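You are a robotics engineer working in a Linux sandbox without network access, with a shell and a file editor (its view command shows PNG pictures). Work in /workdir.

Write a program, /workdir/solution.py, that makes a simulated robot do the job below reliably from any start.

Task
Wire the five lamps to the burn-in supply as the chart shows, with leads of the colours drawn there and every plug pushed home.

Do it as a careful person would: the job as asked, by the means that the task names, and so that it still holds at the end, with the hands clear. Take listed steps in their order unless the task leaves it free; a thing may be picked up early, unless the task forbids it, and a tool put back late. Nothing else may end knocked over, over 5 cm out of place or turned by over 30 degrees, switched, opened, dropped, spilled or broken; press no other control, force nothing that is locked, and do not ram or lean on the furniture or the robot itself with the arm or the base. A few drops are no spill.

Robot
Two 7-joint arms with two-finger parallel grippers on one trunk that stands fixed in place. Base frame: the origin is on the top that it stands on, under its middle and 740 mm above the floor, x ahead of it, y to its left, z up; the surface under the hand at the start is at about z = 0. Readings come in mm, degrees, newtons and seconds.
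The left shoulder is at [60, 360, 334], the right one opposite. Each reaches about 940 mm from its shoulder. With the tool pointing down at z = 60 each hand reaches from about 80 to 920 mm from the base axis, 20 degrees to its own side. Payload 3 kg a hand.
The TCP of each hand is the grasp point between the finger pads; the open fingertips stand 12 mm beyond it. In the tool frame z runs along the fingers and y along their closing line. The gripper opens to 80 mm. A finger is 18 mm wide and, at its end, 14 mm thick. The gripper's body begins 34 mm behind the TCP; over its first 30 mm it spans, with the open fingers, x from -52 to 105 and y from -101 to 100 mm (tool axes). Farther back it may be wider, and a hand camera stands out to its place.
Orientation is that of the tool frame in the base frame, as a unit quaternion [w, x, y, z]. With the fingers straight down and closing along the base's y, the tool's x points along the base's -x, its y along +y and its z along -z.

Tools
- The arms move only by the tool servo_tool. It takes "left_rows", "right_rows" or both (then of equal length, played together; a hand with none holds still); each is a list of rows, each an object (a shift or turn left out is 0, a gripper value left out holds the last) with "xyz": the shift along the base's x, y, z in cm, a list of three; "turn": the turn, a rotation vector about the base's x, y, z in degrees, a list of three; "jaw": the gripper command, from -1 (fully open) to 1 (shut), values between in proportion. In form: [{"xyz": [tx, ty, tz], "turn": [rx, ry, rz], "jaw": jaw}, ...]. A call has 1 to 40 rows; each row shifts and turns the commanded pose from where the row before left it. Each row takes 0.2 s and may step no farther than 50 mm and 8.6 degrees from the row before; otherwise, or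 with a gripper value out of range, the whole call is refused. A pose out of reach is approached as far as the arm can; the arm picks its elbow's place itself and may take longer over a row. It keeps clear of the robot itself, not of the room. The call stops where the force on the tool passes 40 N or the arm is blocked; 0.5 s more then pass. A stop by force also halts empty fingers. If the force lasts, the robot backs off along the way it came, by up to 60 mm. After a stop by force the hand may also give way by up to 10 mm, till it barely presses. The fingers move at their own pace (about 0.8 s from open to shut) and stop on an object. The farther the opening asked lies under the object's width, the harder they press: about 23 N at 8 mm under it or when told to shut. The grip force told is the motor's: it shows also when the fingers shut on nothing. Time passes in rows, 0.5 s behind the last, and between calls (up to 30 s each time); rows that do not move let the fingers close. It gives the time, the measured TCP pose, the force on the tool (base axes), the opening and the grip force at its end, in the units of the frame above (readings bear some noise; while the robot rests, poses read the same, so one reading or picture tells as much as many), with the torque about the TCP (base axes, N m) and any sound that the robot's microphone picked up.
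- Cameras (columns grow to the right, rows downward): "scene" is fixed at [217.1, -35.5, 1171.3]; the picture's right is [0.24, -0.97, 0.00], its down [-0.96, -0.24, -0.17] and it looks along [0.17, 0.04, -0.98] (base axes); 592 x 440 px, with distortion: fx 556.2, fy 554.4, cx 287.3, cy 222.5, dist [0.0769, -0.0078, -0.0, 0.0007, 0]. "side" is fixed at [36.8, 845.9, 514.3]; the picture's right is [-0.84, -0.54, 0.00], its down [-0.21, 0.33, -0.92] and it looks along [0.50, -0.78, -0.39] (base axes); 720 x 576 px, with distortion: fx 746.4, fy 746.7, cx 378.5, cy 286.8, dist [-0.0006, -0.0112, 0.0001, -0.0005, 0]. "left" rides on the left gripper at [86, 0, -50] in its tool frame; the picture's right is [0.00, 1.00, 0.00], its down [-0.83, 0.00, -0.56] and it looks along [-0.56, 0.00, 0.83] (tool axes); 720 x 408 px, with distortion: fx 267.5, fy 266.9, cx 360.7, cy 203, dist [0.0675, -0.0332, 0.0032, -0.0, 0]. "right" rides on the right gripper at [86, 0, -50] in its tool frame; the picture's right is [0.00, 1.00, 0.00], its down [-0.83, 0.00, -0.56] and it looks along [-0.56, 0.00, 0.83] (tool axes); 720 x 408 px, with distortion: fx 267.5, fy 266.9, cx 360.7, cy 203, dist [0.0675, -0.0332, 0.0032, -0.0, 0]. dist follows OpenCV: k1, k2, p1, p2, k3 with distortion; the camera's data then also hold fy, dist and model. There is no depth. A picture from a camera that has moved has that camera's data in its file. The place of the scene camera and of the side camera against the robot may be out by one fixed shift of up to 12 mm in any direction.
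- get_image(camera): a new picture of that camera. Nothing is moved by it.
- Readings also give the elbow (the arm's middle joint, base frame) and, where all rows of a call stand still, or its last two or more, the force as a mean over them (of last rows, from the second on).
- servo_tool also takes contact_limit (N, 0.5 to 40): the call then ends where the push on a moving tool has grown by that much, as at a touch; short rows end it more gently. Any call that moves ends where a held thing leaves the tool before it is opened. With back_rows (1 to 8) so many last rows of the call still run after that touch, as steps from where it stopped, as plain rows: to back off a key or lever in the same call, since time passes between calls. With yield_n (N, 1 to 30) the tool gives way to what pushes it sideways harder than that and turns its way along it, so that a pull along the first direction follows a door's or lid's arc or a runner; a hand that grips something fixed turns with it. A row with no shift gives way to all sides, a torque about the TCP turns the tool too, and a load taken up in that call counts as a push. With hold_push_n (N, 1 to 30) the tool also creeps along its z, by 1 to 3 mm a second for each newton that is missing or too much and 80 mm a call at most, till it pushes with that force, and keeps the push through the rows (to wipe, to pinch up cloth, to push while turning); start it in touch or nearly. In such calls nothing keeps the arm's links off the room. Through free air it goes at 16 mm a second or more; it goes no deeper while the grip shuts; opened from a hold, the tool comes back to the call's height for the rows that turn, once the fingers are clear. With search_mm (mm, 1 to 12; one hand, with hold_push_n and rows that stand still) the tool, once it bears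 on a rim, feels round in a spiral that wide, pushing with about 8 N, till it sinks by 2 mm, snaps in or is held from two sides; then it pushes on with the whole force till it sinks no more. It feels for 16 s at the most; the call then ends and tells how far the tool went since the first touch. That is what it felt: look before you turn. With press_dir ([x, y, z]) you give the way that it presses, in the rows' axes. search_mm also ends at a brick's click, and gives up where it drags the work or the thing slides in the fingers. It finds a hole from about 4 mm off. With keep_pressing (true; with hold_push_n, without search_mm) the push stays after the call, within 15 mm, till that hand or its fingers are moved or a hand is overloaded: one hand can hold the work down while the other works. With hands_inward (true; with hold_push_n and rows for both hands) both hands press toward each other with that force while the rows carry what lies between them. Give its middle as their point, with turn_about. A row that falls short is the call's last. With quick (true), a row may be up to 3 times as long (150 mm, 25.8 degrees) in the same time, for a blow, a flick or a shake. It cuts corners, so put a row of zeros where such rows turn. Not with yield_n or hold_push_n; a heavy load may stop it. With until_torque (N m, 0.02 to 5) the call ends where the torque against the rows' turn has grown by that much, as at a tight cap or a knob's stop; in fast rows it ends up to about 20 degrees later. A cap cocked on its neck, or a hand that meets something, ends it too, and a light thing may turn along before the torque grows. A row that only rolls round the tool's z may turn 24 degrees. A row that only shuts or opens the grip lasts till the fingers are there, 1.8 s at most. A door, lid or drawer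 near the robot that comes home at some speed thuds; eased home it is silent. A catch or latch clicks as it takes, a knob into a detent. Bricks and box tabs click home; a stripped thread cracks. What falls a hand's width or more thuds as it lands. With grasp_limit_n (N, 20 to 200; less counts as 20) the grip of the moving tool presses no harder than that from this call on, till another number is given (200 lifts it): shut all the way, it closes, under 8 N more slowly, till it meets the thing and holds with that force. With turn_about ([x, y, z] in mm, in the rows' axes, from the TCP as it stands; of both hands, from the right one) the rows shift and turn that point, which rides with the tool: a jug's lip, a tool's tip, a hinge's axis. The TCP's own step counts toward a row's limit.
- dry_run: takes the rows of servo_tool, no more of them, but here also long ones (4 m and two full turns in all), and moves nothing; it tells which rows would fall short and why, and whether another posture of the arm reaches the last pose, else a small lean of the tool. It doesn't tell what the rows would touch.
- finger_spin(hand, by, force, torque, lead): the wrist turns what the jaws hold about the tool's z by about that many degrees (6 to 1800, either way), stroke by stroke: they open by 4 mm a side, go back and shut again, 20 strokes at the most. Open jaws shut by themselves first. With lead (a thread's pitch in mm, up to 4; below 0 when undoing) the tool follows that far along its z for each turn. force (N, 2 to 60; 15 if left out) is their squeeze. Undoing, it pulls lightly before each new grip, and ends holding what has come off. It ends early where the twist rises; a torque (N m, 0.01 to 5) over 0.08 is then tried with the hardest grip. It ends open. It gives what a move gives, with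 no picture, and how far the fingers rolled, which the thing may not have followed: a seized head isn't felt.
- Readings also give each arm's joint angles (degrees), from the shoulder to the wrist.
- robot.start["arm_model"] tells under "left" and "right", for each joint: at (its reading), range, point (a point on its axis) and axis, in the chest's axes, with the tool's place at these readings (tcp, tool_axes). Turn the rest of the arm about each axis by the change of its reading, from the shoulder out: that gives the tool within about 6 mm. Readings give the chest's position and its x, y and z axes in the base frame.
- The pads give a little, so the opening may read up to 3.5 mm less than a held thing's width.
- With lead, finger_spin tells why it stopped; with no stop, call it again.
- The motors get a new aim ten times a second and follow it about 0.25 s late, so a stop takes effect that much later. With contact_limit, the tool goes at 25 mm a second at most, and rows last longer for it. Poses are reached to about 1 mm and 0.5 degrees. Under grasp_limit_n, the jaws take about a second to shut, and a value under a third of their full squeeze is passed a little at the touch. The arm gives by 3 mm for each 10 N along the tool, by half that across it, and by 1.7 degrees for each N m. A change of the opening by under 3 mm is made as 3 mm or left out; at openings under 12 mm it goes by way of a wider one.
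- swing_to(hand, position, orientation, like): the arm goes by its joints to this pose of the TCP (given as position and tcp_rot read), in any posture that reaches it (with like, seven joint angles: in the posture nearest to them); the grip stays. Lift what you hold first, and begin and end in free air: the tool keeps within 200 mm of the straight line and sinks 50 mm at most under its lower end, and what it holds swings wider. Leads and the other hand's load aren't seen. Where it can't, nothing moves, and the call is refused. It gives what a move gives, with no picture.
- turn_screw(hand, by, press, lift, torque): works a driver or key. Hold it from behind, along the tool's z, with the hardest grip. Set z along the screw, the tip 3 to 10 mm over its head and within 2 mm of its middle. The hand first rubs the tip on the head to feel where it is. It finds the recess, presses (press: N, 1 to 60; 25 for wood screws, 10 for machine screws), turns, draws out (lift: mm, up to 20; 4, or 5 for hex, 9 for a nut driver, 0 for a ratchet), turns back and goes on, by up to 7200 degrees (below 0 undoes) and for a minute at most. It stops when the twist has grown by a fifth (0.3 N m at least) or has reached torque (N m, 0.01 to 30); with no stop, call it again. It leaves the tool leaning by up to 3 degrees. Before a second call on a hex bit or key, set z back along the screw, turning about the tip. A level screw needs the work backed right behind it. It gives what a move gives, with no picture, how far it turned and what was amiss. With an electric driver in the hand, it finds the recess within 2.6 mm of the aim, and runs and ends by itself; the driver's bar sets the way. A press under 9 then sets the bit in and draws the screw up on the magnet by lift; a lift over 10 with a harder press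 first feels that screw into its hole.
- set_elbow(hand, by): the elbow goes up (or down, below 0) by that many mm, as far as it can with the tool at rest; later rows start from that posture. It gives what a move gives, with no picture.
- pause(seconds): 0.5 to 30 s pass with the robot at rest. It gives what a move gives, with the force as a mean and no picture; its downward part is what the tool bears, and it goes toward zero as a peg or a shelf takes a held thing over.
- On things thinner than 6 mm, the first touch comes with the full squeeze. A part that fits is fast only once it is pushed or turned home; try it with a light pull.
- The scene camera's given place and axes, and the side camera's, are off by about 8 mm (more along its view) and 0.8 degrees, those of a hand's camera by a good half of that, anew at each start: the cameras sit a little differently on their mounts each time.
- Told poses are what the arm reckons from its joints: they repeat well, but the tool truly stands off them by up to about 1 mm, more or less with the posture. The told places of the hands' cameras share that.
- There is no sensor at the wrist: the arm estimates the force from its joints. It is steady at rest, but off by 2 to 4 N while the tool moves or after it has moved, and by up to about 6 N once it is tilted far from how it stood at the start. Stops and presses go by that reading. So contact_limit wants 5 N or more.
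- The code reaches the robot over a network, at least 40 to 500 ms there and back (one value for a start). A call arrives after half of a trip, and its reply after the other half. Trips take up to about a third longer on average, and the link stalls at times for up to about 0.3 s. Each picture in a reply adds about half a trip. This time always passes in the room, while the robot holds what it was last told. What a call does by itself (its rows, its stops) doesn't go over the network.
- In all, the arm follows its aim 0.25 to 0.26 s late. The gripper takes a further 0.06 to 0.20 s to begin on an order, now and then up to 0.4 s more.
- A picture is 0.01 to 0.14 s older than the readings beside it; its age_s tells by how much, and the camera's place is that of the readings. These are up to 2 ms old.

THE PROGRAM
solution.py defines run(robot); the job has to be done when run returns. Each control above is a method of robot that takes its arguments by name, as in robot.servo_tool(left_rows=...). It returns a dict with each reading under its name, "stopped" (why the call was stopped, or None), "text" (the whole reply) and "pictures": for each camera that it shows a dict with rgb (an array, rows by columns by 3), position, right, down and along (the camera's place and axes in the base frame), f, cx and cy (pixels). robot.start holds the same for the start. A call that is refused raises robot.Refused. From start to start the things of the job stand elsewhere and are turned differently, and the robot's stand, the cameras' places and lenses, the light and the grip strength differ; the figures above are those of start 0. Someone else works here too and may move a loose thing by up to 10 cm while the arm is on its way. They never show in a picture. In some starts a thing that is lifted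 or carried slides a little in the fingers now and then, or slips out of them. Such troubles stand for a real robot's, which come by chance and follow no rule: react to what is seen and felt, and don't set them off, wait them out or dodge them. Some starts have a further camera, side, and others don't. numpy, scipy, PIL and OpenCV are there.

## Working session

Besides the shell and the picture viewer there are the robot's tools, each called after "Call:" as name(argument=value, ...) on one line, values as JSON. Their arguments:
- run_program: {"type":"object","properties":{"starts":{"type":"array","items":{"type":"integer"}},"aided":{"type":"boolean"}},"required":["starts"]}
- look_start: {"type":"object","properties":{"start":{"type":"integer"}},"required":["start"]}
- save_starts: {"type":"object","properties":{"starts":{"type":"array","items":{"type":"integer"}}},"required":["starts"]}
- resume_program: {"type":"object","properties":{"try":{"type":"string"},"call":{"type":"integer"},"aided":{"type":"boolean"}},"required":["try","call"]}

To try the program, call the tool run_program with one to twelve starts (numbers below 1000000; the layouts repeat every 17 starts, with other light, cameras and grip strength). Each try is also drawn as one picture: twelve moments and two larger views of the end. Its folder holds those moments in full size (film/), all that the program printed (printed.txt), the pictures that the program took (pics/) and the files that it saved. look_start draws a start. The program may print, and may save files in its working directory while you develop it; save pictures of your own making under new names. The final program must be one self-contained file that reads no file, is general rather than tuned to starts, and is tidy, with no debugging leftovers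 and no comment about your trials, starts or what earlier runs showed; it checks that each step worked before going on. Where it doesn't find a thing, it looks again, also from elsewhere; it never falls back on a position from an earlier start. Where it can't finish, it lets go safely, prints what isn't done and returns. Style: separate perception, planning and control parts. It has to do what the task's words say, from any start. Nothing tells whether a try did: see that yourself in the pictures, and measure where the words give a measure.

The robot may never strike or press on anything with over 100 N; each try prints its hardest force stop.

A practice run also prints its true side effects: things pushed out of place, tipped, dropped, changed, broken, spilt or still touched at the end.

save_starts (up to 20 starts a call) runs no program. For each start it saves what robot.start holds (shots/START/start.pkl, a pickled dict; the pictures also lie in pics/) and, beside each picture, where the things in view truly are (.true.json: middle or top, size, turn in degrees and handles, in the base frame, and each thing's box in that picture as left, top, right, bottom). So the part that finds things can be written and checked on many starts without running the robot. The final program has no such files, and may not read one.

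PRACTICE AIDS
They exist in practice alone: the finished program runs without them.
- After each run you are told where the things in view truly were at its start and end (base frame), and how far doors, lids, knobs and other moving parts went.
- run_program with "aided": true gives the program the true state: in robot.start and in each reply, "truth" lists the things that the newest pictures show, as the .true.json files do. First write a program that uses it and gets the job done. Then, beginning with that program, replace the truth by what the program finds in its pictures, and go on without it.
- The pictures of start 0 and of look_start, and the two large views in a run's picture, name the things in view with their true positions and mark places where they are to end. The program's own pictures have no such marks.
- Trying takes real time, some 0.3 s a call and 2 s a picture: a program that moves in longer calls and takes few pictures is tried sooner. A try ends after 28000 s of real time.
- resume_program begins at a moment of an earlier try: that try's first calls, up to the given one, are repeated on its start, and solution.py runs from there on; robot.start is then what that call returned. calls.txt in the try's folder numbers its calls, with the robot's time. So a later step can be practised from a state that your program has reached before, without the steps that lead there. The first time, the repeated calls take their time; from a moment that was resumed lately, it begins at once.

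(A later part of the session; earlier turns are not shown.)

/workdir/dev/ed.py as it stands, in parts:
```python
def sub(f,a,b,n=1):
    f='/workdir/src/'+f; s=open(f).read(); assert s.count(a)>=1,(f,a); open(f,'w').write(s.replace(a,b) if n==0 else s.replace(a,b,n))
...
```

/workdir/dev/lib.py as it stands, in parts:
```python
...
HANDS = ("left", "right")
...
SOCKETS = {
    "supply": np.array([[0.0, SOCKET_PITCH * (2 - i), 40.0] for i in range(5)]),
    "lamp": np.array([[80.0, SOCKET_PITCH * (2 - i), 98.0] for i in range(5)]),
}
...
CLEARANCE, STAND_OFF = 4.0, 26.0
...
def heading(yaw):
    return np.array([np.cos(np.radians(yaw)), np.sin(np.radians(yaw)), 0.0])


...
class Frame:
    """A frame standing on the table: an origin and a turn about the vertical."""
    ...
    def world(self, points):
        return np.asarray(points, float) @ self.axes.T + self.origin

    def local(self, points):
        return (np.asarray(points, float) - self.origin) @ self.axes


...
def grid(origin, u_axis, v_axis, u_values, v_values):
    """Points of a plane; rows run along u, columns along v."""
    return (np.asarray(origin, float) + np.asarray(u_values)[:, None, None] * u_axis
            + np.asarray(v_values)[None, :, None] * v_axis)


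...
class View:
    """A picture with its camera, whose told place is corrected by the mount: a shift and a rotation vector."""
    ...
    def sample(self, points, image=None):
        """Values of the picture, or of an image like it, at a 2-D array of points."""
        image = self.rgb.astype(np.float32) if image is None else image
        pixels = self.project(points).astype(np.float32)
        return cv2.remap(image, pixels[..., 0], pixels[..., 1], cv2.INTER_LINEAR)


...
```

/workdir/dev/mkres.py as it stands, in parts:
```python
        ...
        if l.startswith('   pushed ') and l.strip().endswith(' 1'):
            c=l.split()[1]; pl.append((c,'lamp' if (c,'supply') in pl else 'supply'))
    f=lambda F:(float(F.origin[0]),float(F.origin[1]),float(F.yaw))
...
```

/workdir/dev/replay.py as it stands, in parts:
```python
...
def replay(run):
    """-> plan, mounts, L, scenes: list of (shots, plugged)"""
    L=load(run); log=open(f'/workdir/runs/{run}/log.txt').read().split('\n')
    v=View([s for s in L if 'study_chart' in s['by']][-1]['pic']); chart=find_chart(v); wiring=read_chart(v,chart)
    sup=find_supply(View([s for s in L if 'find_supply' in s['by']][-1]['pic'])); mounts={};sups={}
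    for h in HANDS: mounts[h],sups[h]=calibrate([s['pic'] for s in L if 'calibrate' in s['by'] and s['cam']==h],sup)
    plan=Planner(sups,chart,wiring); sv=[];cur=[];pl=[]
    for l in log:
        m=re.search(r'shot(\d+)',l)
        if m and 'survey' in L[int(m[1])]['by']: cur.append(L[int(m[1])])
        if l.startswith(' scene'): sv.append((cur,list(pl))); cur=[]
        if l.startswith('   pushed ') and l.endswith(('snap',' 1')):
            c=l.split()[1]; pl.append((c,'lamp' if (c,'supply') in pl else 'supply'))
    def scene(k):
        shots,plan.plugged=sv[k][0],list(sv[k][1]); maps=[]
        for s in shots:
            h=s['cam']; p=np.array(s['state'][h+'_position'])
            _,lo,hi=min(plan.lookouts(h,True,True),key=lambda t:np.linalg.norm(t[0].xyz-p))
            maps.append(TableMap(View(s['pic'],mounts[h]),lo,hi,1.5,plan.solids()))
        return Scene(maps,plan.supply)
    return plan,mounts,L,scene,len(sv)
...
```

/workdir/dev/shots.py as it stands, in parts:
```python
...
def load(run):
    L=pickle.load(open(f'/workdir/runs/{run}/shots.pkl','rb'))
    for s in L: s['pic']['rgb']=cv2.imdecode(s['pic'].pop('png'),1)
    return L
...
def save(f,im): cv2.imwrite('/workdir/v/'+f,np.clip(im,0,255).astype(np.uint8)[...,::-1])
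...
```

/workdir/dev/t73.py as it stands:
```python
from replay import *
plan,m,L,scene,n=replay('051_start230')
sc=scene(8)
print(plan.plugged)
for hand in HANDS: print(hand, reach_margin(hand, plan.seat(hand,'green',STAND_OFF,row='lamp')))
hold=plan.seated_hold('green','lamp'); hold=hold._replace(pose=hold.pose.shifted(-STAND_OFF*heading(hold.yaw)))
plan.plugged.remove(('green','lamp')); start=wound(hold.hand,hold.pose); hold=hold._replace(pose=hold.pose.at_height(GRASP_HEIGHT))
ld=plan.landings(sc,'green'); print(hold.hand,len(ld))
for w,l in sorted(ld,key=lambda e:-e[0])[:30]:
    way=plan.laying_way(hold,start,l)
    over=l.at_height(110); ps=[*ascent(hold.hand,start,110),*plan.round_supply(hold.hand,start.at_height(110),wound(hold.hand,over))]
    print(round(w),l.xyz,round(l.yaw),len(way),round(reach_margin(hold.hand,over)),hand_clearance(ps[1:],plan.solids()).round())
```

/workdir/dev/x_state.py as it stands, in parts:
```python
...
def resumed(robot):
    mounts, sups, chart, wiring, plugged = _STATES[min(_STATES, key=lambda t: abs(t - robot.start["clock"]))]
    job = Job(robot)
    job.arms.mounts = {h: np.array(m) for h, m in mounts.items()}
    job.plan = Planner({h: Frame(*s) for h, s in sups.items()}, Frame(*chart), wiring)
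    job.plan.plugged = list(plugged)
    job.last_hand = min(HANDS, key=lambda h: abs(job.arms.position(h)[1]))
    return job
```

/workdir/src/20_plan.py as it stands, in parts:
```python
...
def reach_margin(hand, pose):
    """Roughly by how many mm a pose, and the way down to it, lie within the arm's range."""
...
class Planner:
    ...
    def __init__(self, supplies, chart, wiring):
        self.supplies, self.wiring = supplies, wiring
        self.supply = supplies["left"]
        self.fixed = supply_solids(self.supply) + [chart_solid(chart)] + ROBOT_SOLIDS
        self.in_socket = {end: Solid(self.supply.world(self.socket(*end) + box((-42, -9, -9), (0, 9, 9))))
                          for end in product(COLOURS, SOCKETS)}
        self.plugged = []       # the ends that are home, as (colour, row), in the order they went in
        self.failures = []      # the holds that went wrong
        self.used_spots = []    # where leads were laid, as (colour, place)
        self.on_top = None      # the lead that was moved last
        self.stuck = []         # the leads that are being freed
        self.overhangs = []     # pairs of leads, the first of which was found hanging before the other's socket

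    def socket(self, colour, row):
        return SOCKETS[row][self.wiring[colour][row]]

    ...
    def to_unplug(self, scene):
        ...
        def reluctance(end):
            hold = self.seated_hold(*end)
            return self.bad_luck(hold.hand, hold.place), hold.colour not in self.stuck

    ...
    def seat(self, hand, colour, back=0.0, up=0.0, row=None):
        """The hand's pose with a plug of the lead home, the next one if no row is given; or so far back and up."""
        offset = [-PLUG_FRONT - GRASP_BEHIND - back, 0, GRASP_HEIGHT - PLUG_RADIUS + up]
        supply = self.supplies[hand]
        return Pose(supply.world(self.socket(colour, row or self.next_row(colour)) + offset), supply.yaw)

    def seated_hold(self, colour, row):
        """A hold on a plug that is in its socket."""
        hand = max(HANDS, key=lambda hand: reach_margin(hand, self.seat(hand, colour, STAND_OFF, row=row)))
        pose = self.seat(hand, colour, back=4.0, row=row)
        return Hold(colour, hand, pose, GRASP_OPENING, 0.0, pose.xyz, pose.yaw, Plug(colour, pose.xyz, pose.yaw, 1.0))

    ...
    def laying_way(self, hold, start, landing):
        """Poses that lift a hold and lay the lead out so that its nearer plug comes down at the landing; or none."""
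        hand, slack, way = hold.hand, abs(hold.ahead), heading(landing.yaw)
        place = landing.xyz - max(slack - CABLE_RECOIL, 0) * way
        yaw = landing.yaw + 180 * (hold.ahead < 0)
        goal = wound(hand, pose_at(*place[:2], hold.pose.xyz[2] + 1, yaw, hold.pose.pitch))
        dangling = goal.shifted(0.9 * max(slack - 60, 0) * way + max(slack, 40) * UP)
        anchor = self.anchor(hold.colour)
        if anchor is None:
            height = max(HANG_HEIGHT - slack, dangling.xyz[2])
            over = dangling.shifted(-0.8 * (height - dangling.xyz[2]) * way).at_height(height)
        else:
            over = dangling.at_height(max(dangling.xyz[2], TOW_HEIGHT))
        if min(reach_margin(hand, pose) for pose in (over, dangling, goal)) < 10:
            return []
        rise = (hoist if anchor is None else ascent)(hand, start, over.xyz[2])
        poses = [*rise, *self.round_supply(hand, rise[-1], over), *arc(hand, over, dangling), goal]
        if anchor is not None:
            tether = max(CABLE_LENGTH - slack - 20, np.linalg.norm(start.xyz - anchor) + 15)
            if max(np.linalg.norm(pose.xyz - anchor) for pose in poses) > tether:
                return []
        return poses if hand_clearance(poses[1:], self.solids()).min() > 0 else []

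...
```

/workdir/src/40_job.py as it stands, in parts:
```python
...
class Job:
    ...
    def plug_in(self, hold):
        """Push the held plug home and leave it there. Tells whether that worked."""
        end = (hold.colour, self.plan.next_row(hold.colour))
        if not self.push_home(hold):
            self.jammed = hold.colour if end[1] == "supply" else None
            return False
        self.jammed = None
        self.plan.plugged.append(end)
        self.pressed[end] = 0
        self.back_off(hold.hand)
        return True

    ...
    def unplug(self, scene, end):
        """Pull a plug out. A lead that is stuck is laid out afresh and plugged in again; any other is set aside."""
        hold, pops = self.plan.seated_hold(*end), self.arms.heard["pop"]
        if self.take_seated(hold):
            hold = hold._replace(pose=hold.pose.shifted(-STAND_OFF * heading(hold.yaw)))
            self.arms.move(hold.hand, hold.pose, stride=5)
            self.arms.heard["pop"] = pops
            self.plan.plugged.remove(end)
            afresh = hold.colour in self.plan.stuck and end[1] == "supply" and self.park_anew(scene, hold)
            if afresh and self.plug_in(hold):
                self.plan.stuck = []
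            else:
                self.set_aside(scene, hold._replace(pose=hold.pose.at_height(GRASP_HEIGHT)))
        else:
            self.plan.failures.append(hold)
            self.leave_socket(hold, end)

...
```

```bash
cd /workdir; grep -n "plugged\b" src/*.py | grep -v "in self.plugged\|in self.plan.plugged\|in plan.plugged"; cat > /tmp/e.py <<'E'
exec(open('/workdir/dev/ed.py').read())
sub('20_plan.py','''        self.plugged = []       # the ends that are home, as (colour, row), in the order they went in
''','''        self.plugged = {}       # the ends that are home, as (colour, row), in order, with the hand that put each in
''')
sub('20_plan.py','''    def seated_hold(self, colour, row):
        """A hold on a plug that is in its socket."""
        hand = max(HANDS, key=lambda hand: reach_margin(hand, self.seat(hand, colour, STAND_OFF, row=row)))
''','''    def seated_hold(self, colour, row, hands=HANDS):
        """A hold on a plug that is in its socket, by that one of the hands which reaches it best."""
        hand = max(hands, key=lambda hand: reach_margin(hand, self.seat(hand, colour, STAND_OFF, row=row)))
''')
sub('20_plan.py','''            hold = self.seated_hold(*end)
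''','''            hold = self.seated_hold(*end, [self.plugged[end]])
''')
sub('20_plan.py','''        rise = (hoist if anchor is None else ascent)(hand, start, over.xyz[2])
''','''        rise = (hoist if anchor is None else ascent)(hand, start, max(over.xyz[2], start.xyz[2] + 60))
''')
sub('40_job.py','self.plan.plugged.append(end)','self.plan.plugged[end] = hold.hand')
sub('40_job.py','self.plan.plugged.remove(end)','del self.plan.plugged[end]',0)
sub('40_job.py','hold, pops = self.plan.seated_hold(*end), self','hold, pops = self.plan.seated_hold(*end, [self.plan.plugged[end]]), self')
sub('../dev/replay.py',"cur=[];pl=[]","cur=[];pl={}")
sub('../dev/replay.py',"sv.append((cur,list(pl)))","sv.append((cur,dict(pl)))")
sub('../dev/replay.py',"pl.append((c,'lamp' if (c,'supply') in pl else 'supply'))","pl[(c,'lamp' if (c,'supply') in pl else 'supply')]=l.split()[2]")
sub('../dev/replay.py',"list(sv[k][1])","dict(sv[k][1])")
sub('../dev/mkres.py',"pl=[];","pl={};")
sub('../dev/mkres.py',"pl.append((c,'lamp' if (c,'supply') in pl else 'supply'))","pl[(c,'lamp' if (c,'supply') in pl else 'supply')]=l.split()[2]")
sub('../dev/mkres.py',"list(plugged)","dict(plugged)")
sub('../dev/t73.py',"plan.seated_hold('green','lamp')","plan.seated_hold('green','lamp',['right'])")
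sub('../dev/t73.py',"plan.plugged.remove(('green','lamp'))","del plan.plugged[('green','lamp')]")
E
python3 /tmp/e.py; dev/build.sh; cd dev; python3 t73.py;  python3 mkres.py 051_start230:241 051_start230:533; cd ..; dev/build.sh dev/x_state.py dev/x_go.py dev/debug.py
```

```text
src/20_plan.py:141:        self.plugged = []       # the ends that are home, as (colour, row), in the order they went in
src/20_plan.py:180:        """The leads that have one end plugged in."""
src/20_plan.py:219:        ends = [(colour, row) for colour, row in reversed(self.plugged)
src/20_plan.py:225:        """Where the cable leaves the lead's plugged end, or None."""
src/40_job.py:292:        self.plan.plugged.append(end)
src/40_job.py:326:        """Pull a plug out. A lead that is stuck is laid out afresh and plugged in again; any other is set aside."""
src/40_job.py:332:            self.plan.plugged.remove(end)
src/40_job.py:355:            self.plan.plugged.remove(end)
{('black', 'supply'): 'left', ('orange', 'supply'): 'left', ('orange', 'lamp'): 'right', ('green', 'supply'): 'right', ('black', 'lamp'): 'right', ('green', 'lamp'): 'right'}
left 59.053005312647315
right 37.952564088050394
right 13
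136 [ 348.1 -466.2    7. ] -66 6 27 [ 9.  9. 75.]
122 [195.3 111.7   7. ] 93 7 67 [-5.  9. 14. 25.]
107 [209.1  74.2   7. ] 90 7 96 [-6.  9. 13. 38.]
69 [181.5 149.3   7. ] 95 8 29 [-5.  7.  9. 36. 36.]
61 [249.5  85.1   7. ] 80 7 112 [-8.  9.  9. 54.]
56 [291.  128.8   7. ] 74 8 115 [-8. -7.  9. 17. 62.]
54 [346.5 164.1   7. ] 67 9 113 [-8. -5.  9. 23. 20. 75.]
51 [290.9 168.8   7. ] 76 9 83 [-8. -7.  9. 19. 36. 57.]
51 [235.4 163.8   7. ] 85 8 55 [-8. -3.  9. 14. 50.]
48 [ 341.  -426.8    7. ] -65 0 9 [ 9.  9. 44.]
41 [242.4 124.5   7. ] 83 7 90 [-8.  5.  9. 69.]
-11 [339.6 124.7   7. ] 65 8 140 [-8. -6.  9. 21. 44.]
-71 [291.1  88.8   7. ] 71 8 129 [-8. -7.  9. 21. 31.]
[830, 2124]
```

Call:
resume_program(try="051_start230", call=533)

```text
start 230: the program ran to its end; ended at 2869 s after 290 calls; force stops 0; side effects: none; picture: runs/053_start230/film.png
truly, at the start (base frame, mm): red lead middle [311.0, 131.0, 3.0]; red plug middle [429.0, 106.0, 7.0], turned -112.0 degrees; red plug middle [412.0, 66.0, 7.0], turned -112.0 degrees; blue lead middle [253.0, 204.0, 3.0]; blue plug middle [369.0, 231.0, 7.0], turned -87.0 degrees; blue plug middle [372.0, 188.0, 7.0], turned -90.0 degrees; green lead middle [429.0, -466.0, 3.0]; green plug middle [525.0, -466.0, 7.0], turned -68.0 degrees; green plug middle [542.0, -506.0, 7.0], turned -68.0 degrees; black lead middle [252.0, 275.0, 3.0]; black plug middle [366.0, 314.0, 7.0], turned -82.0 degrees; black plug middle [372.0, 270.0, 7.0], turned -82.0 degrees; orange lead middle [329.0, -526.0, 3.0]; orange plug middle [444.0, -489.0, 7.0], turned -83.0 degrees; orange plug middle [449.0, -533.0, 7.0], turned -83.0 degrees; wiring chart middle [636.0, 228.0, 133.0], turned -81.0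 degrees
truly, at the end (base frame, mm): red lead middle [289.0, -4.0, 37.0]; red plug middle [316.0, -20.0, 40.0], turned 90.0 degrees; red plug middle [395.0, -85.0, 97.0], turned 90.0 degrees; blue lead middle [265.0, -25.0, 51.0]; blue plug middle [396.0, -20.0, 98.0], turned 104.0 degrees; blue plug middle [316.0, -85.0, 40.0], turned 92.0 degrees; green lead middle [315.0, -171.0, 59.0]; green plug middle [316.0, -150.0, 40.0], turned -90.0 degrees; green plug middle [396.0, -280.0, 98.0], turned 91.0 degrees; black lead middle [270.0, -142.0, 30.0]; black plug middle [316.0, -215.0, 40.0], turned -90.0 degrees; black plug middle [396.0, -150.0, 98.0], turned 90.0 degrees; orange lead middle [280.0, -198.0, 48.0]; orange plug middle [316.0, -280.0, 40.0], turned -92.0 degrees; orange plug middle [396.0, -215.0, 98.0], turned 90.0 degrees
inspect 0
gaps black:-0.4 orange:-0.2 green:0.0 blue:3.0 red:-0.3
inspect 0
gaps black:-0.4 orange:-0.3 green:0.2 blue:3.1 red:0.1
UNPLUG ('blue', 'supply')
OVERHANG blue green
UNPLUG ('green', 'lamp')
FAILED push blue
OVERHANG blue None
inspect 0
gaps black:-0.4 orange:-0.2 green:-0.0 red:-0.2 blue:0.1
done in 4 clock 2862
real time 356 cpu 8
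```

Call:
resume_program(try="051_start230", call=241)

```text
start 230: the program ran to its end; ended at 1797 s after 290 calls; force stops 0; side effects: none; picture: runs/054_start230/film.png
truly, at the start (base frame, mm): red lead middle [311.0, 131.0, 3.0]; red plug middle [429.0, 106.0, 7.0], turned -112.0 degrees; red plug middle [412.0, 66.0, 7.0], turned -112.0 degrees; blue lead middle [253.0, 204.0, 3.0]; blue plug middle [369.0, 231.0, 7.0], turned -87.0 degrees; blue plug middle [372.0, 188.0, 7.0], turned -90.0 degrees; green lead middle [429.0, -466.0, 3.0]; green plug middle [525.0, -466.0, 7.0], turned -68.0 degrees; green plug middle [542.0, -506.0, 7.0], turned -68.0 degrees; black lead middle [252.0, 275.0, 3.0]; black plug middle [366.0, 314.0, 7.0], turned -82.0 degrees; black plug middle [372.0, 270.0, 7.0], turned -82.0 degrees; orange lead middle [329.0, -526.0, 3.0]; orange plug middle [444.0, -489.0, 7.0], turned -83.0 degrees; orange plug middle [449.0, -533.0, 7.0], turned -83.0 degrees; wiring chart middle [636.0, 228.0, 133.0], turned -81.0 degrees
truly, at the end (base frame, mm): red lead middle [294.0, -3.0, 39.0]; red plug middle [316.0, -20.0, 40.0], turned 90.0 degrees; red plug middle [396.0, -85.0, 98.0], turned 90.0 degrees; blue lead middle [268.0, -41.0, 47.0]; blue plug middle [396.0, -20.0, 98.0], turned 90.0 degrees; blue plug middle [316.0, -85.0, 40.0], turned 90.0 degrees; green lead middle [315.0, -178.0, 89.0]; green plug middle [316.0, -150.0, 40.0], turned -90.0 degrees; green plug middle [396.0, -280.0, 98.0], turned -88.0 degrees; black lead middle [266.0, -143.0, 34.0]; black plug middle [316.0, -215.0, 40.0], turned -90.0 degrees; black plug middle [396.0, -150.0, 98.0], turned 90.0 degrees; orange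 lead middle [277.0, -200.0, 53.0]; orange plug middle [316.0, -280.0, 40.0], turned -92.0 degrees; orange plug middle [396.0, -215.0, 98.0], turned 90.0 degrees
FAILED push blue
OVERHANG blue green
UNPLUG ('green', 'lamp')
inspect 0
gaps black:-0.4 orange:-0.3 green:-0.2 blue:-0.1 red:-0.0
done in 8 clock 1792
real time 487 cpu 26
```

```bash
cd /workdir; grep -A11 "reseat ('red', 'lamp" runs/053_start230/log.txt | sed -E 's/ j=\[[^]]*\]//' | cut -c1-160 | tail -12; grep -A11 "reseat ('red', 'lamp" runs/054_start230/log.txt | sed -E 's/ j=\[[^]]*\]//' | cut -c1-160 | tail -12; grep -B14 "pushed red right" runs/051_start230/log.txt | sed -E 's/ j=\[[^]]*\]//' | cut -c1-200; cat runs/053_start230/printed.txt | head; ls runs/053_start230
```

```text
 reseat ('red', 'lamp')
  #262 servo r t=2801 p=[389.7, -84.3, 171.1] F=[1.9, 1.8, -0.1] w=28.1
  #263 servo r t=2803 p=[389.4, -85.0, 123.8] F=[1.2, 1.3, 0.0] w=28.1
  #264 servo r t=2804 p=[389.2, -85.1, 111.8] F=[1.5, 2.3, 0.7] w=28.1
  #265 servo r t=2808 p=[389.7, -85.4, 105.0] F=[2.0, 2.4, 0.7] w=28.1
  #266 servo r t=2810 p=[389.6, -85.3, 104.9] F=[1.9, 2.7, 1.0] w=12.9
  #267 servo r t=2812 p=[390.9, -84.8, 105.5] F=[-22.6, -0.4, 8.5] w=12.9
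  #268 servo r t=2814 p=[390.8, -84.8, 105.5] F=[2.0, 2.0, 0.8] w=28.1
  #269 servo r t=2815 p=[382.7, -84.5, 165.4] F=[1.6, 1.4, -0.1] w=28.1
 reseat ('blue', 'lamp')
  #270 servo r t=2818 p=[390.1, -20.7, 170.6] F=[1.7, 2.2, 1.0] w=28.1
  #271 servo r t=2819 p=[390.4, -20.5, 123.3] F=[1.4, 2.5, 0.8] w=28.1
 reseat ('red', 'lamp')
  #271 servo l t=1746 p=[387.2, -281.0, 341.0] F=[-0.7, 0.9, -2.6] w=28.4
  #272 swing l t=1753 p=[170.4, 769.9, 560.0] F=[-0.5, -0.2, -0.5] w=28.4
  #273 servo r t=1762 p=[388.0, -85.5, 169.8] F=[0.4, 1.4, -1.7] w=28.1
  #274 servo r t=1763 p=[388.3, -85.7, 123.0] F=[0.1, 1.3, -0.5] w=28.1
  #275 servo r t=1764 p=[387.9, -85.4, 111.1] F=[0.9, 1.7, -1.6] w=28.1
  #276 servo r t=1768 p=[388.4, -85.6, 104.7] F=[0.2, 0.9, -0.6] w=28.1
  #277 servo r t=1770 p=[388.2, -85.0, 104.9] F=[0.1, 2.7, -0.7] w=13.2
  #278 servo r t=1772 p=[389.0, -84.9, 104.5] F=[-22.1, 1.4, 6.0] w=13.2
  #279 servo r t=1774 p=[389.0, -85.0, 104.5] F=[0.3, 1.7, -0.9] w=28.1
  #280 servo r t=1775 p=[380.9, -85.5, 164.6] F=[0.5, 2.3, -1.2] w=28.1
 reseat ('blue', 'lamp')
  #492 servo r t=2000 p=[387.2, 282.3, 32.8] F=[1.5, 1.5, -0.3] w=28.7
  #493 servo r t=2001 p=[387.3, 282.3, 20.9] F=[2.3, 1.4, 0.2] w=28.7
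  #494 servo r t=2005 p=[386.2, 282.7, 14.1] F=[1.3, 1.4, -0.2] w=28.7
  #495 servo r t=2007 p=[385.9, 281.7, 14.1] F=[0.9, 1.2, 0.1] w=13.2
  #496 servo r t=2029 p=[367.9, -85.3, 166.1] F=[2.4, 2.6, 0.2] w=13.2
  #497 servo r t=2032 p=[368.0, -85.7, 105.2] F=[1.0, 1.7, -0.3] w=13.2
  #498 servo r t=2035 p=[380.0, -85.5, 105.4] F=[0.3, 1.6, 0.1] w=13.2
  #499 servo r t=2039 p=[395.2, -84.9, 105.3] F=[0.1, 2.7, 0.4] w=13.2 the right tool went since the first touch: [7.2, 0.1, 0.2] heard: snap stopped in row 3 (right hand): it sank and bears again, or
 regrip
  #500 servo r t=2040 p=[395.2, -84.9, 105.3] F=[0.4, 2.2, 0.1] w=22.1
  #501 servo r t=2042 p=[388.9, -85.3, 105.1] F=[1.8, 1.4, 0.1] w=22.1
  #502 servo r t=2042 p=[389.0, -85.3, 105.1] F=[1.7, 1.4, 0.1] w=22.1
  #503 servo r t=2045 p=[389.0, -84.9, 105.1] F=[1.8, 2.7, 0.0] w=13.2
  #504 servo r t=2046 p=[391.5, -84.9, 104.3] F=[-18.9, 2.3, 2.8] w=13.2
   pushed red right [-2.6 -0.  -1.2] 1
inspect 0
gaps black:-0.4 orange:-0.2 green:0.0 blue:3.0 red:-0.3
inspect 0
gaps black:-0.4 orange:-0.3 green:0.2 blue:3.1 red:0.1
UNPLUG ('blue', 'supply')
OVERHANG blue green
UNPLUG ('green', 'lamp')
FAILED push blue
OVERHANG blue None
inspect 0
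calls.txt
film
film.png
log.txt
pics
printed.txt
shots.pkl
solution.py
```

```bash
cd /workdir/dev; cat > t74.py <<'E'
from replay import *; import pickle,sys
out=pickle.load(open('t65.pkl','rb')); d=out[('051_start230',0)]; sup=Frame(*d['sup'])
rows=[]
for run in ('051_start230','053_start230','054_start230'):
    S=[s for s in load(run) if 'doubtful' in s['by']][-7:]
    ims=[]
    for i in range(5):
        so=SOCKETS['lamp'][i]
        v=min((View(s['pic'],d['mount']) for s in S),key=lambda v:abs(sup.local(v.position)[1]-so[1]))
        G=sup.world(so+grid([0,0,0],heading(0),heading(90),np.arange(15,-50,-.2),np.arange(25,-25,-.2)))
        im=np.clip(v.sample(G),0,255).astype(np.uint8); im[75,::3]=255; im[75+140,::3]=255; ims.append(im)
    rows.append(np.hstack(ims))
save('a.png',np.vstack(rows))
E
python3 t74.py
```

```text
(no output)
```

View /workdir/v/a.png

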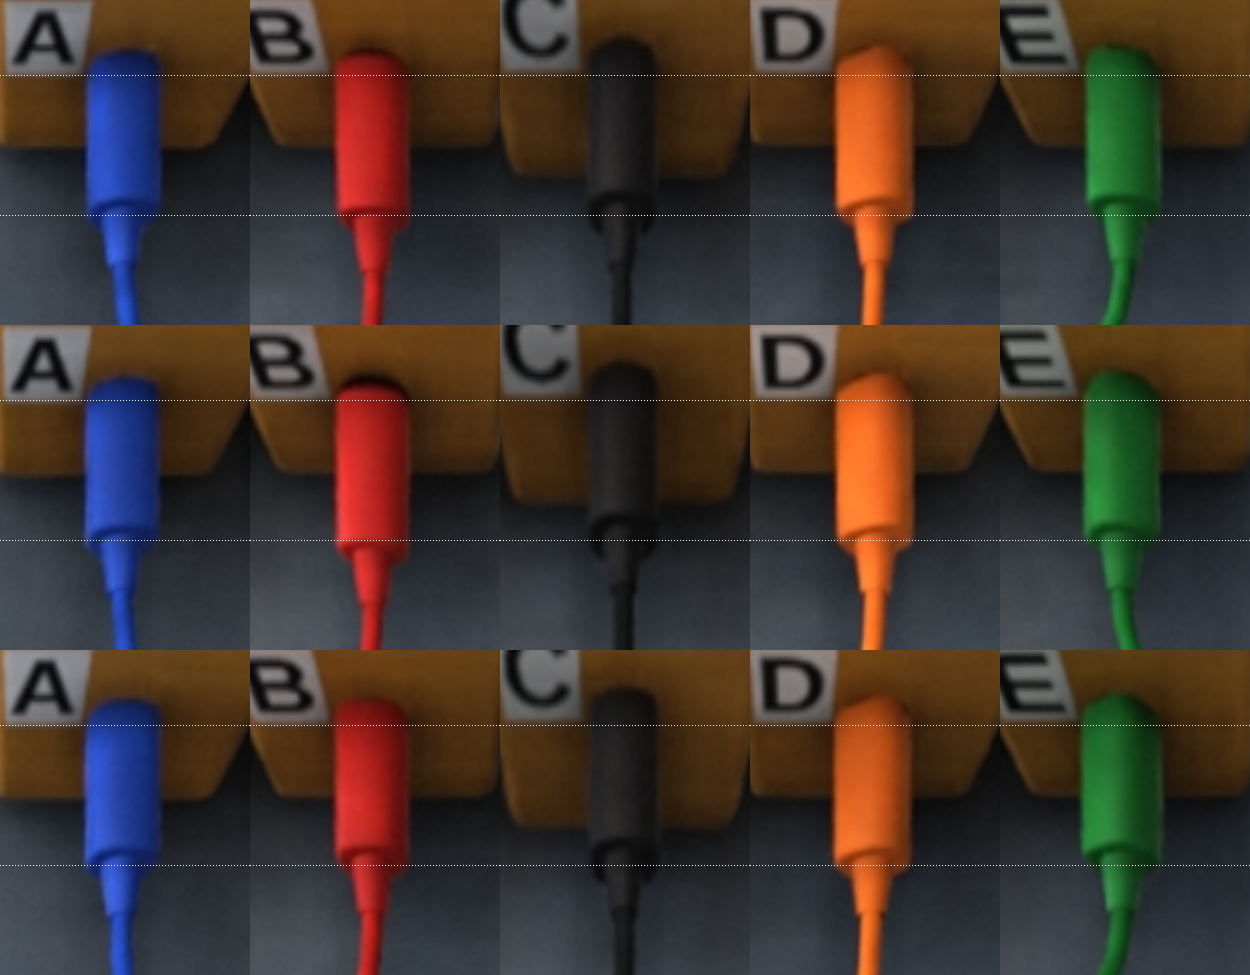

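```bash
cd /workdir; cp -r src dev/src_rev14; dev/build.sh; awk 'length>120' solution.py; python3 -m pyflakes solution.py 2>&1 | head; grep -n "print\|open(\|import " solution.py; cat src/11_supply.py src/12_chart.py; sed -n '/def plug_in/,/def attempt/p' src/40_job.py
```

```text
python3.13: No module named pyflakes
9:import re
10:from collections import Counter, namedtuple
11:from contextlib import suppress
12:from heapq import merge
13:from itertools import chain, islice, product
15:import cv2
16:import numpy as np
17:from scipy.ndimage import map_coordinates, maximum_filter1d
18:from scipy.optimize import least_squares, minimize
19:from scipy.spatial import ConvexHull, cKDTree
20:from scipy.spatial.transform import Rotation
1694:            print("Pressed, but not seen to be home in the supply:", *(colour for colour, _ in job.doubts))
1696:        print(f"Not done: {trouble}. Leads not known to be wired:", *(job.plan.undone() if job.plan else COLOURS))
def find_row(view, height, pitch, matcher):
    """The frame of the best row of five marks at that height, and its score."""
    step = 2.0
    xs, ys = np.arange(200.0, 950.0, step), np.arange(-700.0, 700.0, step)
    match = matcher(view.sample(grid([0, 0, height], heading(0), heading(90), xs, ys)), step)
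    best = (None, 0.0)
    for yaw in np.arange(-45.0, 45.1, 1.0):
        moved = [cv2.warpAffine(match, np.array([[1, 0, -d[1]], [0, 1, -d[0]]]), match.shape[::-1])
                 for d in np.arange(-2, 3)[:, None] * pitch * heading(yaw + 90) / step]
        score = 0.7 * np.mean(moved, axis=0) + 0.3 * np.min(moved, axis=0)
        i, j = np.unravel_index(score.argmax(), score.shape)
        if score[i, j] > best[1]:
            best = (Frame(xs[i], ys[j], yaw), score[i, j])
    return best


def find_supply(view):
    """The supply's rough frame from its row of five lenses, or None."""
    def lenses(rgb, step):
        return ring_match(np.ascontiguousarray(rgb[..., 2]), step, LENS_RADIUS + 2, 9.0)

    row, score = find_row(view, LENS_Z, SOCKET_PITCH, lenses)
    return Frame(*row.world([-LENS_X, 0, 0])[:2], row.yaw) if score > 0.5 else None


def find_socket(view, supply, socket, reach):
    """Where on its face a socket shows, within reach of where it is expected; or None."""
    place = supply.world(socket)
    sight = place - view.position
    if not view.shows(place, 12) or sight @ supply.axes[:, 0] < 0.45 * np.linalg.norm(sight):
        return None
    step, rim = 0.33, 30
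    span = np.arange(-int(reach / step) - rim, int(reach / step) + rim + 1) * step
    points = grid(place, supply.axes[:, 1], UP, span, span)
    red = np.ascontiguousarray(view.sample(points)[..., 0])
    match = -ring_match(red, step, SOCKET_RADIUS, 2.4)[rim:-rim, rim:-rim]
    i, j = np.unravel_index(match.argmax(), match.shape)
    if match[i, j] < 0.85 or min(i, j) == 0 or max(i, j) == len(match) - 1:
        return None
    di, dj = ((a - c) / (2 * (a - 2 * b + c)) for a, b, c in (match[i - 1:i + 2, j], match[i, j - 1:j + 2]))
    return points[i + rim, j + rim] + step * (di * supply.axes[:, 1] + dj * UP)


def calibrate(pictures, supply):
    """A hand camera's mount and the supply's frame, fitted to the sockets in its pictures; or None."""
    sockets = np.vstack(list(SOCKETS.values()))
    guess = np.r_[np.zeros(6), supply.origin[:2], supply.yaw]
    for reach in (20.0, 6.0, 3.0):
        mount, supply = guess[:6], Frame(*guess[6:])
        sightings = []
        for picture in pictures:
            view = View(picture, mount)
            found = [(socket, find_socket(view, supply, socket, reach)) for socket in sockets]
            found = [(socket, view.project(place)) for socket, place in found if place is not None]
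            if len(found) >= 2:
                sightings.append((picture, *map(np.array, zip(*found))))
        if len(sightings) < 3:
            return None

        def misses(values):
            frame = Frame(*values[6:])
            errors = [(View(picture, values[:6]).project(frame.world(points)) - pixels).ravel()
                      for picture, points, pixels in sightings]
            return np.concatenate(errors + [values[:3] / 20, values[3:6] / 2])

        fit = least_squares(misses, guess, loss="soft_l1", f_scale=0.5)
        guess = fit.x
    errors = np.abs(fit.fun[:-6])
    if len(errors) < 30 or np.median(errors) > 0.8:
        return None
    return guess[:6], Frame(*guess[6:])


def amber(rgb):
    """How much like the chart's lamp tiles each colour is."""
    r, g, b = np.moveaxis(rgb, -1, 0)
    return np.clip(np.minimum(r - b, 2.5 * (g - b)) / (r + g + b + 30), 0.0, 0.4)


def find_chart(view):
    """The chart's frame, at the foot of its middle column, from its row of lamp tiles; or None."""
    def tiles(rgb, step):
        likeness = amber(rgb)
        return cv2.GaussianBlur(likeness, None, 12 / step) - cv2.GaussianBlur(likeness, None, 35 / step)

    middle = on_chart(0.0, CHART_TILES)
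    row, _ = find_row(view, middle[2], CHART_PITCH, tiles)
    if row is None:
        return None
    along, up = np.meshgrid(np.arange(-175.0, 176.0, 2.0), np.arange(-34.0, 35.0, 2.0))
    off_column = np.abs(along - CHART_PITCH * np.clip(np.round(along / CHART_PITCH), -2, 2))
    reach = np.maximum(off_column, np.abs(up))
    likeness = cv2.GaussianBlur(amber(view.rgb.astype(np.float32)), None, 1.5)
    points = on_chart(along, up + CHART_TILES)

    def misfit(values):
        seen = view.sample(Frame(*values).world(points), likeness)
        return seen[reach > 26].mean() - seen[(reach > 15) & (reach < 24)].mean()

    guess = np.r_[row.world(-middle)[:2], row.yaw]
    simplex = guess + np.vstack([np.zeros(3), np.diag([8, 8, 3])])
    fit = minimize(misfit, guess, method="Nelder-Mead", options={"initial_simplex": simplex, "xatol": 0.1})
    return Frame(*fit.x) if fit.fun < -0.1 else None


def nearest_hue(ratio):
    """The index in COLOURS of the hue of colours given as ratios to their background."""
    hue = np.degrees(np.arctan2(ratio[..., 2] - ratio[..., 1], ratio[..., 0] - ratio[..., 1]))
    return np.abs(wrap(hue[..., None] - HUES)).argmin(axis=-1)


def read_chart(view, chart):
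    """For each lead colour, the index of its socket in each row; None unless all ten ends read well."""
    wiring = {colour: {} for colour in COLOURS}
    for row, height in CHART_STUBS.items():
        for index in range(5):
            along, up = np.meshgrid(np.arange(-16.0, 17.0), np.arange(-6.0, 7.0))
            points = chart.world(on_chart(CHART_PITCH * (2 - index) + along, height + up))
            across = np.median(view.sample(points), axis=0)
            ratio = across / np.maximum(np.percentile(across, 75, axis=0), 1)
            ink = ratio[np.convolve(ratio.min(axis=1), np.ones(3), "valid").argmin() + 1]
            if not view.shows(points).all() or ink.min() > 0.6:
                return None
            grey = np.ptp(ink) < 0.18 * (1 - ink.min())
            wiring["black" if grey else COLOURS[nearest_hue(ink)]][row] = index
    return wiring if all(len(ends) == 2 for ends in wiring.values()) else None


    def plug_in(self, hold):
        """Push the held plug home and leave it there. Tells whether that worked."""
        end = (hold.colour, self.plan.next_row(hold.colour))
        if not self.push_home(hold):
            self.jammed = hold.colour if end[1] == "supply" else None
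            return False
        self.jammed = None
        self.plan.plugged[end] = hold.hand
        self.pressed[end] = 0
        self.back_off(hold.hand)
        return True

    def connect(self, scene, hold, spot):
        """Take a plug, bring it to its socket and push it home."""
        taken = self.take(hold, exact=True)
        if not taken:
            return
        if spot is not None:
            self.plan.used_spots.append((hold.colour, spot))
        way = self.plan.carry_way(taken, spot)
        if not self.carry(taken, way):
            self.put_back(taken, way)
        elif self.plug_in(taken):
            self.plan.stuck = []
        else:
            self.set_aside(scene, taken)

    def park_anew(self, scene, hold):
        """Lift a lead by the plug that is held before its socket, and lay its other plug elsewhere.

        Tells whether the hand is then back before the socket.
        """
        for _, spot in self.plan.parking(scene, hold):
            way = self.plan.carry_way(hold, spot)
            if self.arms.can(hold.hand, *way):
                self.plan.used_spots.append((hold.colour, spot))
                return self.carry(hold, way) or self.carry(
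                    hold, retraced([hold.pose, *way], self.arms.position(hold.hand)))
        return False

    def unplug(self, scene, end):
        """Pull a plug out. A lead that is stuck is laid out afresh and plugged in again; any other is set aside."""
        hold, pops = self.plan.seated_hold(*end, [self.plan.plugged[end]]), self.arms.heard["pop"]
        if self.take_seated(hold):
            hold = hold._replace(pose=hold.pose.shifted(-STAND_OFF * heading(hold.yaw)))
            self.arms.move(hold.hand, hold.pose, stride=5)
            self.arms.heard["pop"] = pops
            del self.plan.plugged[end]
            afresh = hold.colour in self.plan.stuck and end[1] == "supply" and self.park_anew(scene, hold)
            if afresh and self.plug_in(hold):
                self.plan.stuck = []
            else:
                self.set_aside(scene, hold._replace(pose=hold.pose.at_height(GRASP_HEIGHT)))
        else:
            self.plan.failures.append(hold)
            self.leave_socket(hold, end)

    def clear_socket(self, scene):
        """Take down a finished lead that hangs before the socket where a plug jammed. Tells whether there was one."""
        jammed, self.jammed = self.jammed, None
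        lead = jammed and self.plan.overhang(scene, jammed)
        if lead:
            self.plan.overhangs.append((lead, jammed))
            self.unplug(scene, (lead, "lamp"))
        return bool(lead)

    def leave_socket(self, hold, end):
        """Take the hand away from a socket, noting whether its fingers had found it empty."""
        down = self.arms.position(hold.hand)[2] < hold.pose.xyz[2] + 3
        if down and self.arms.opening(hold.hand) < PLUG_WIDTHS[0]:
            del self.plan.plugged[end]
        self.back_off(hold.hand)

    def reseat(self, end):
        """Feel whether a plug is still in its socket, and press it home."""
        hold = self.plan.seated_hold(*end)
        if self.take_seated(hold):
            self.arms.press(hold.hand, heading(hold.yaw), PUSH_FORCE, rest=6)
        self.leave_socket(hold, end)

    def doubtful(self):
        """The supply's plugs that are not seen to be home, each with its gap, or with 0 where that doesn't show.

        They are looked at from many sides, past the cables.
        """
        plan, maps = self.plan, []
        hand = plan.inspector()
        supply, (first, *rest) = plan.supplies[hand], plan.inspection(hand)
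        self.arms.travel(hand, first, opening=80)
        for pose in (first, *rest):
            self.arms.move(hand, pose)
            maps.append(socket_map(self.arms.look(hand), supply))
        self.last_hand = hand
        gaps = {end: stand_out(maps, supply, plan.socket(*end), end[0]) for end in plan.plugged if end[1] == "supply"}
        usual = np.median([0.0, *(gap for gap in gaps.values() if gap is not None)])
        return {end: 0.0 if gap is None else gap - usual
                for end, gap in gaps.items() if gap is None or gap > usual + HOME_GAP}

    def inspect(self):
        """Check the plugs, as a tug can ease them out without a sound. Tells whether all ten are home.

        The supply's plugs lie among the cables, so only doubtful ones are pressed again, twice at the most.
        One that still stands far out has a cable pinched behind it, and is pulled out to be put in anew.
        """
        self.arms.heard["pop"] = 0
        self.doubts = self.doubtful()
        for end, gap in self.doubts.items():
            if gap > PINCH_GAP and self.pressed[end] and end not in self.redone:
                self.redone.append(end)
                self.unplug(self.survey(), end)
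                self.jammed = None if end in self.plan.plugged else end[0]
                return False
        loose = [end for end, gap in self.doubts.items() if self.pressed[end] < (2 if gap else 1)]
        self.pressed.update(loose)
        for end in loose + [end for end in self.plan.plugged if end[1] == "lamp"]:
            self.reseat(end)
        return not (loose or self.plan.undone() or self.arms.heard["pop"])

    def attempt(self, scene, leads, worst):
```

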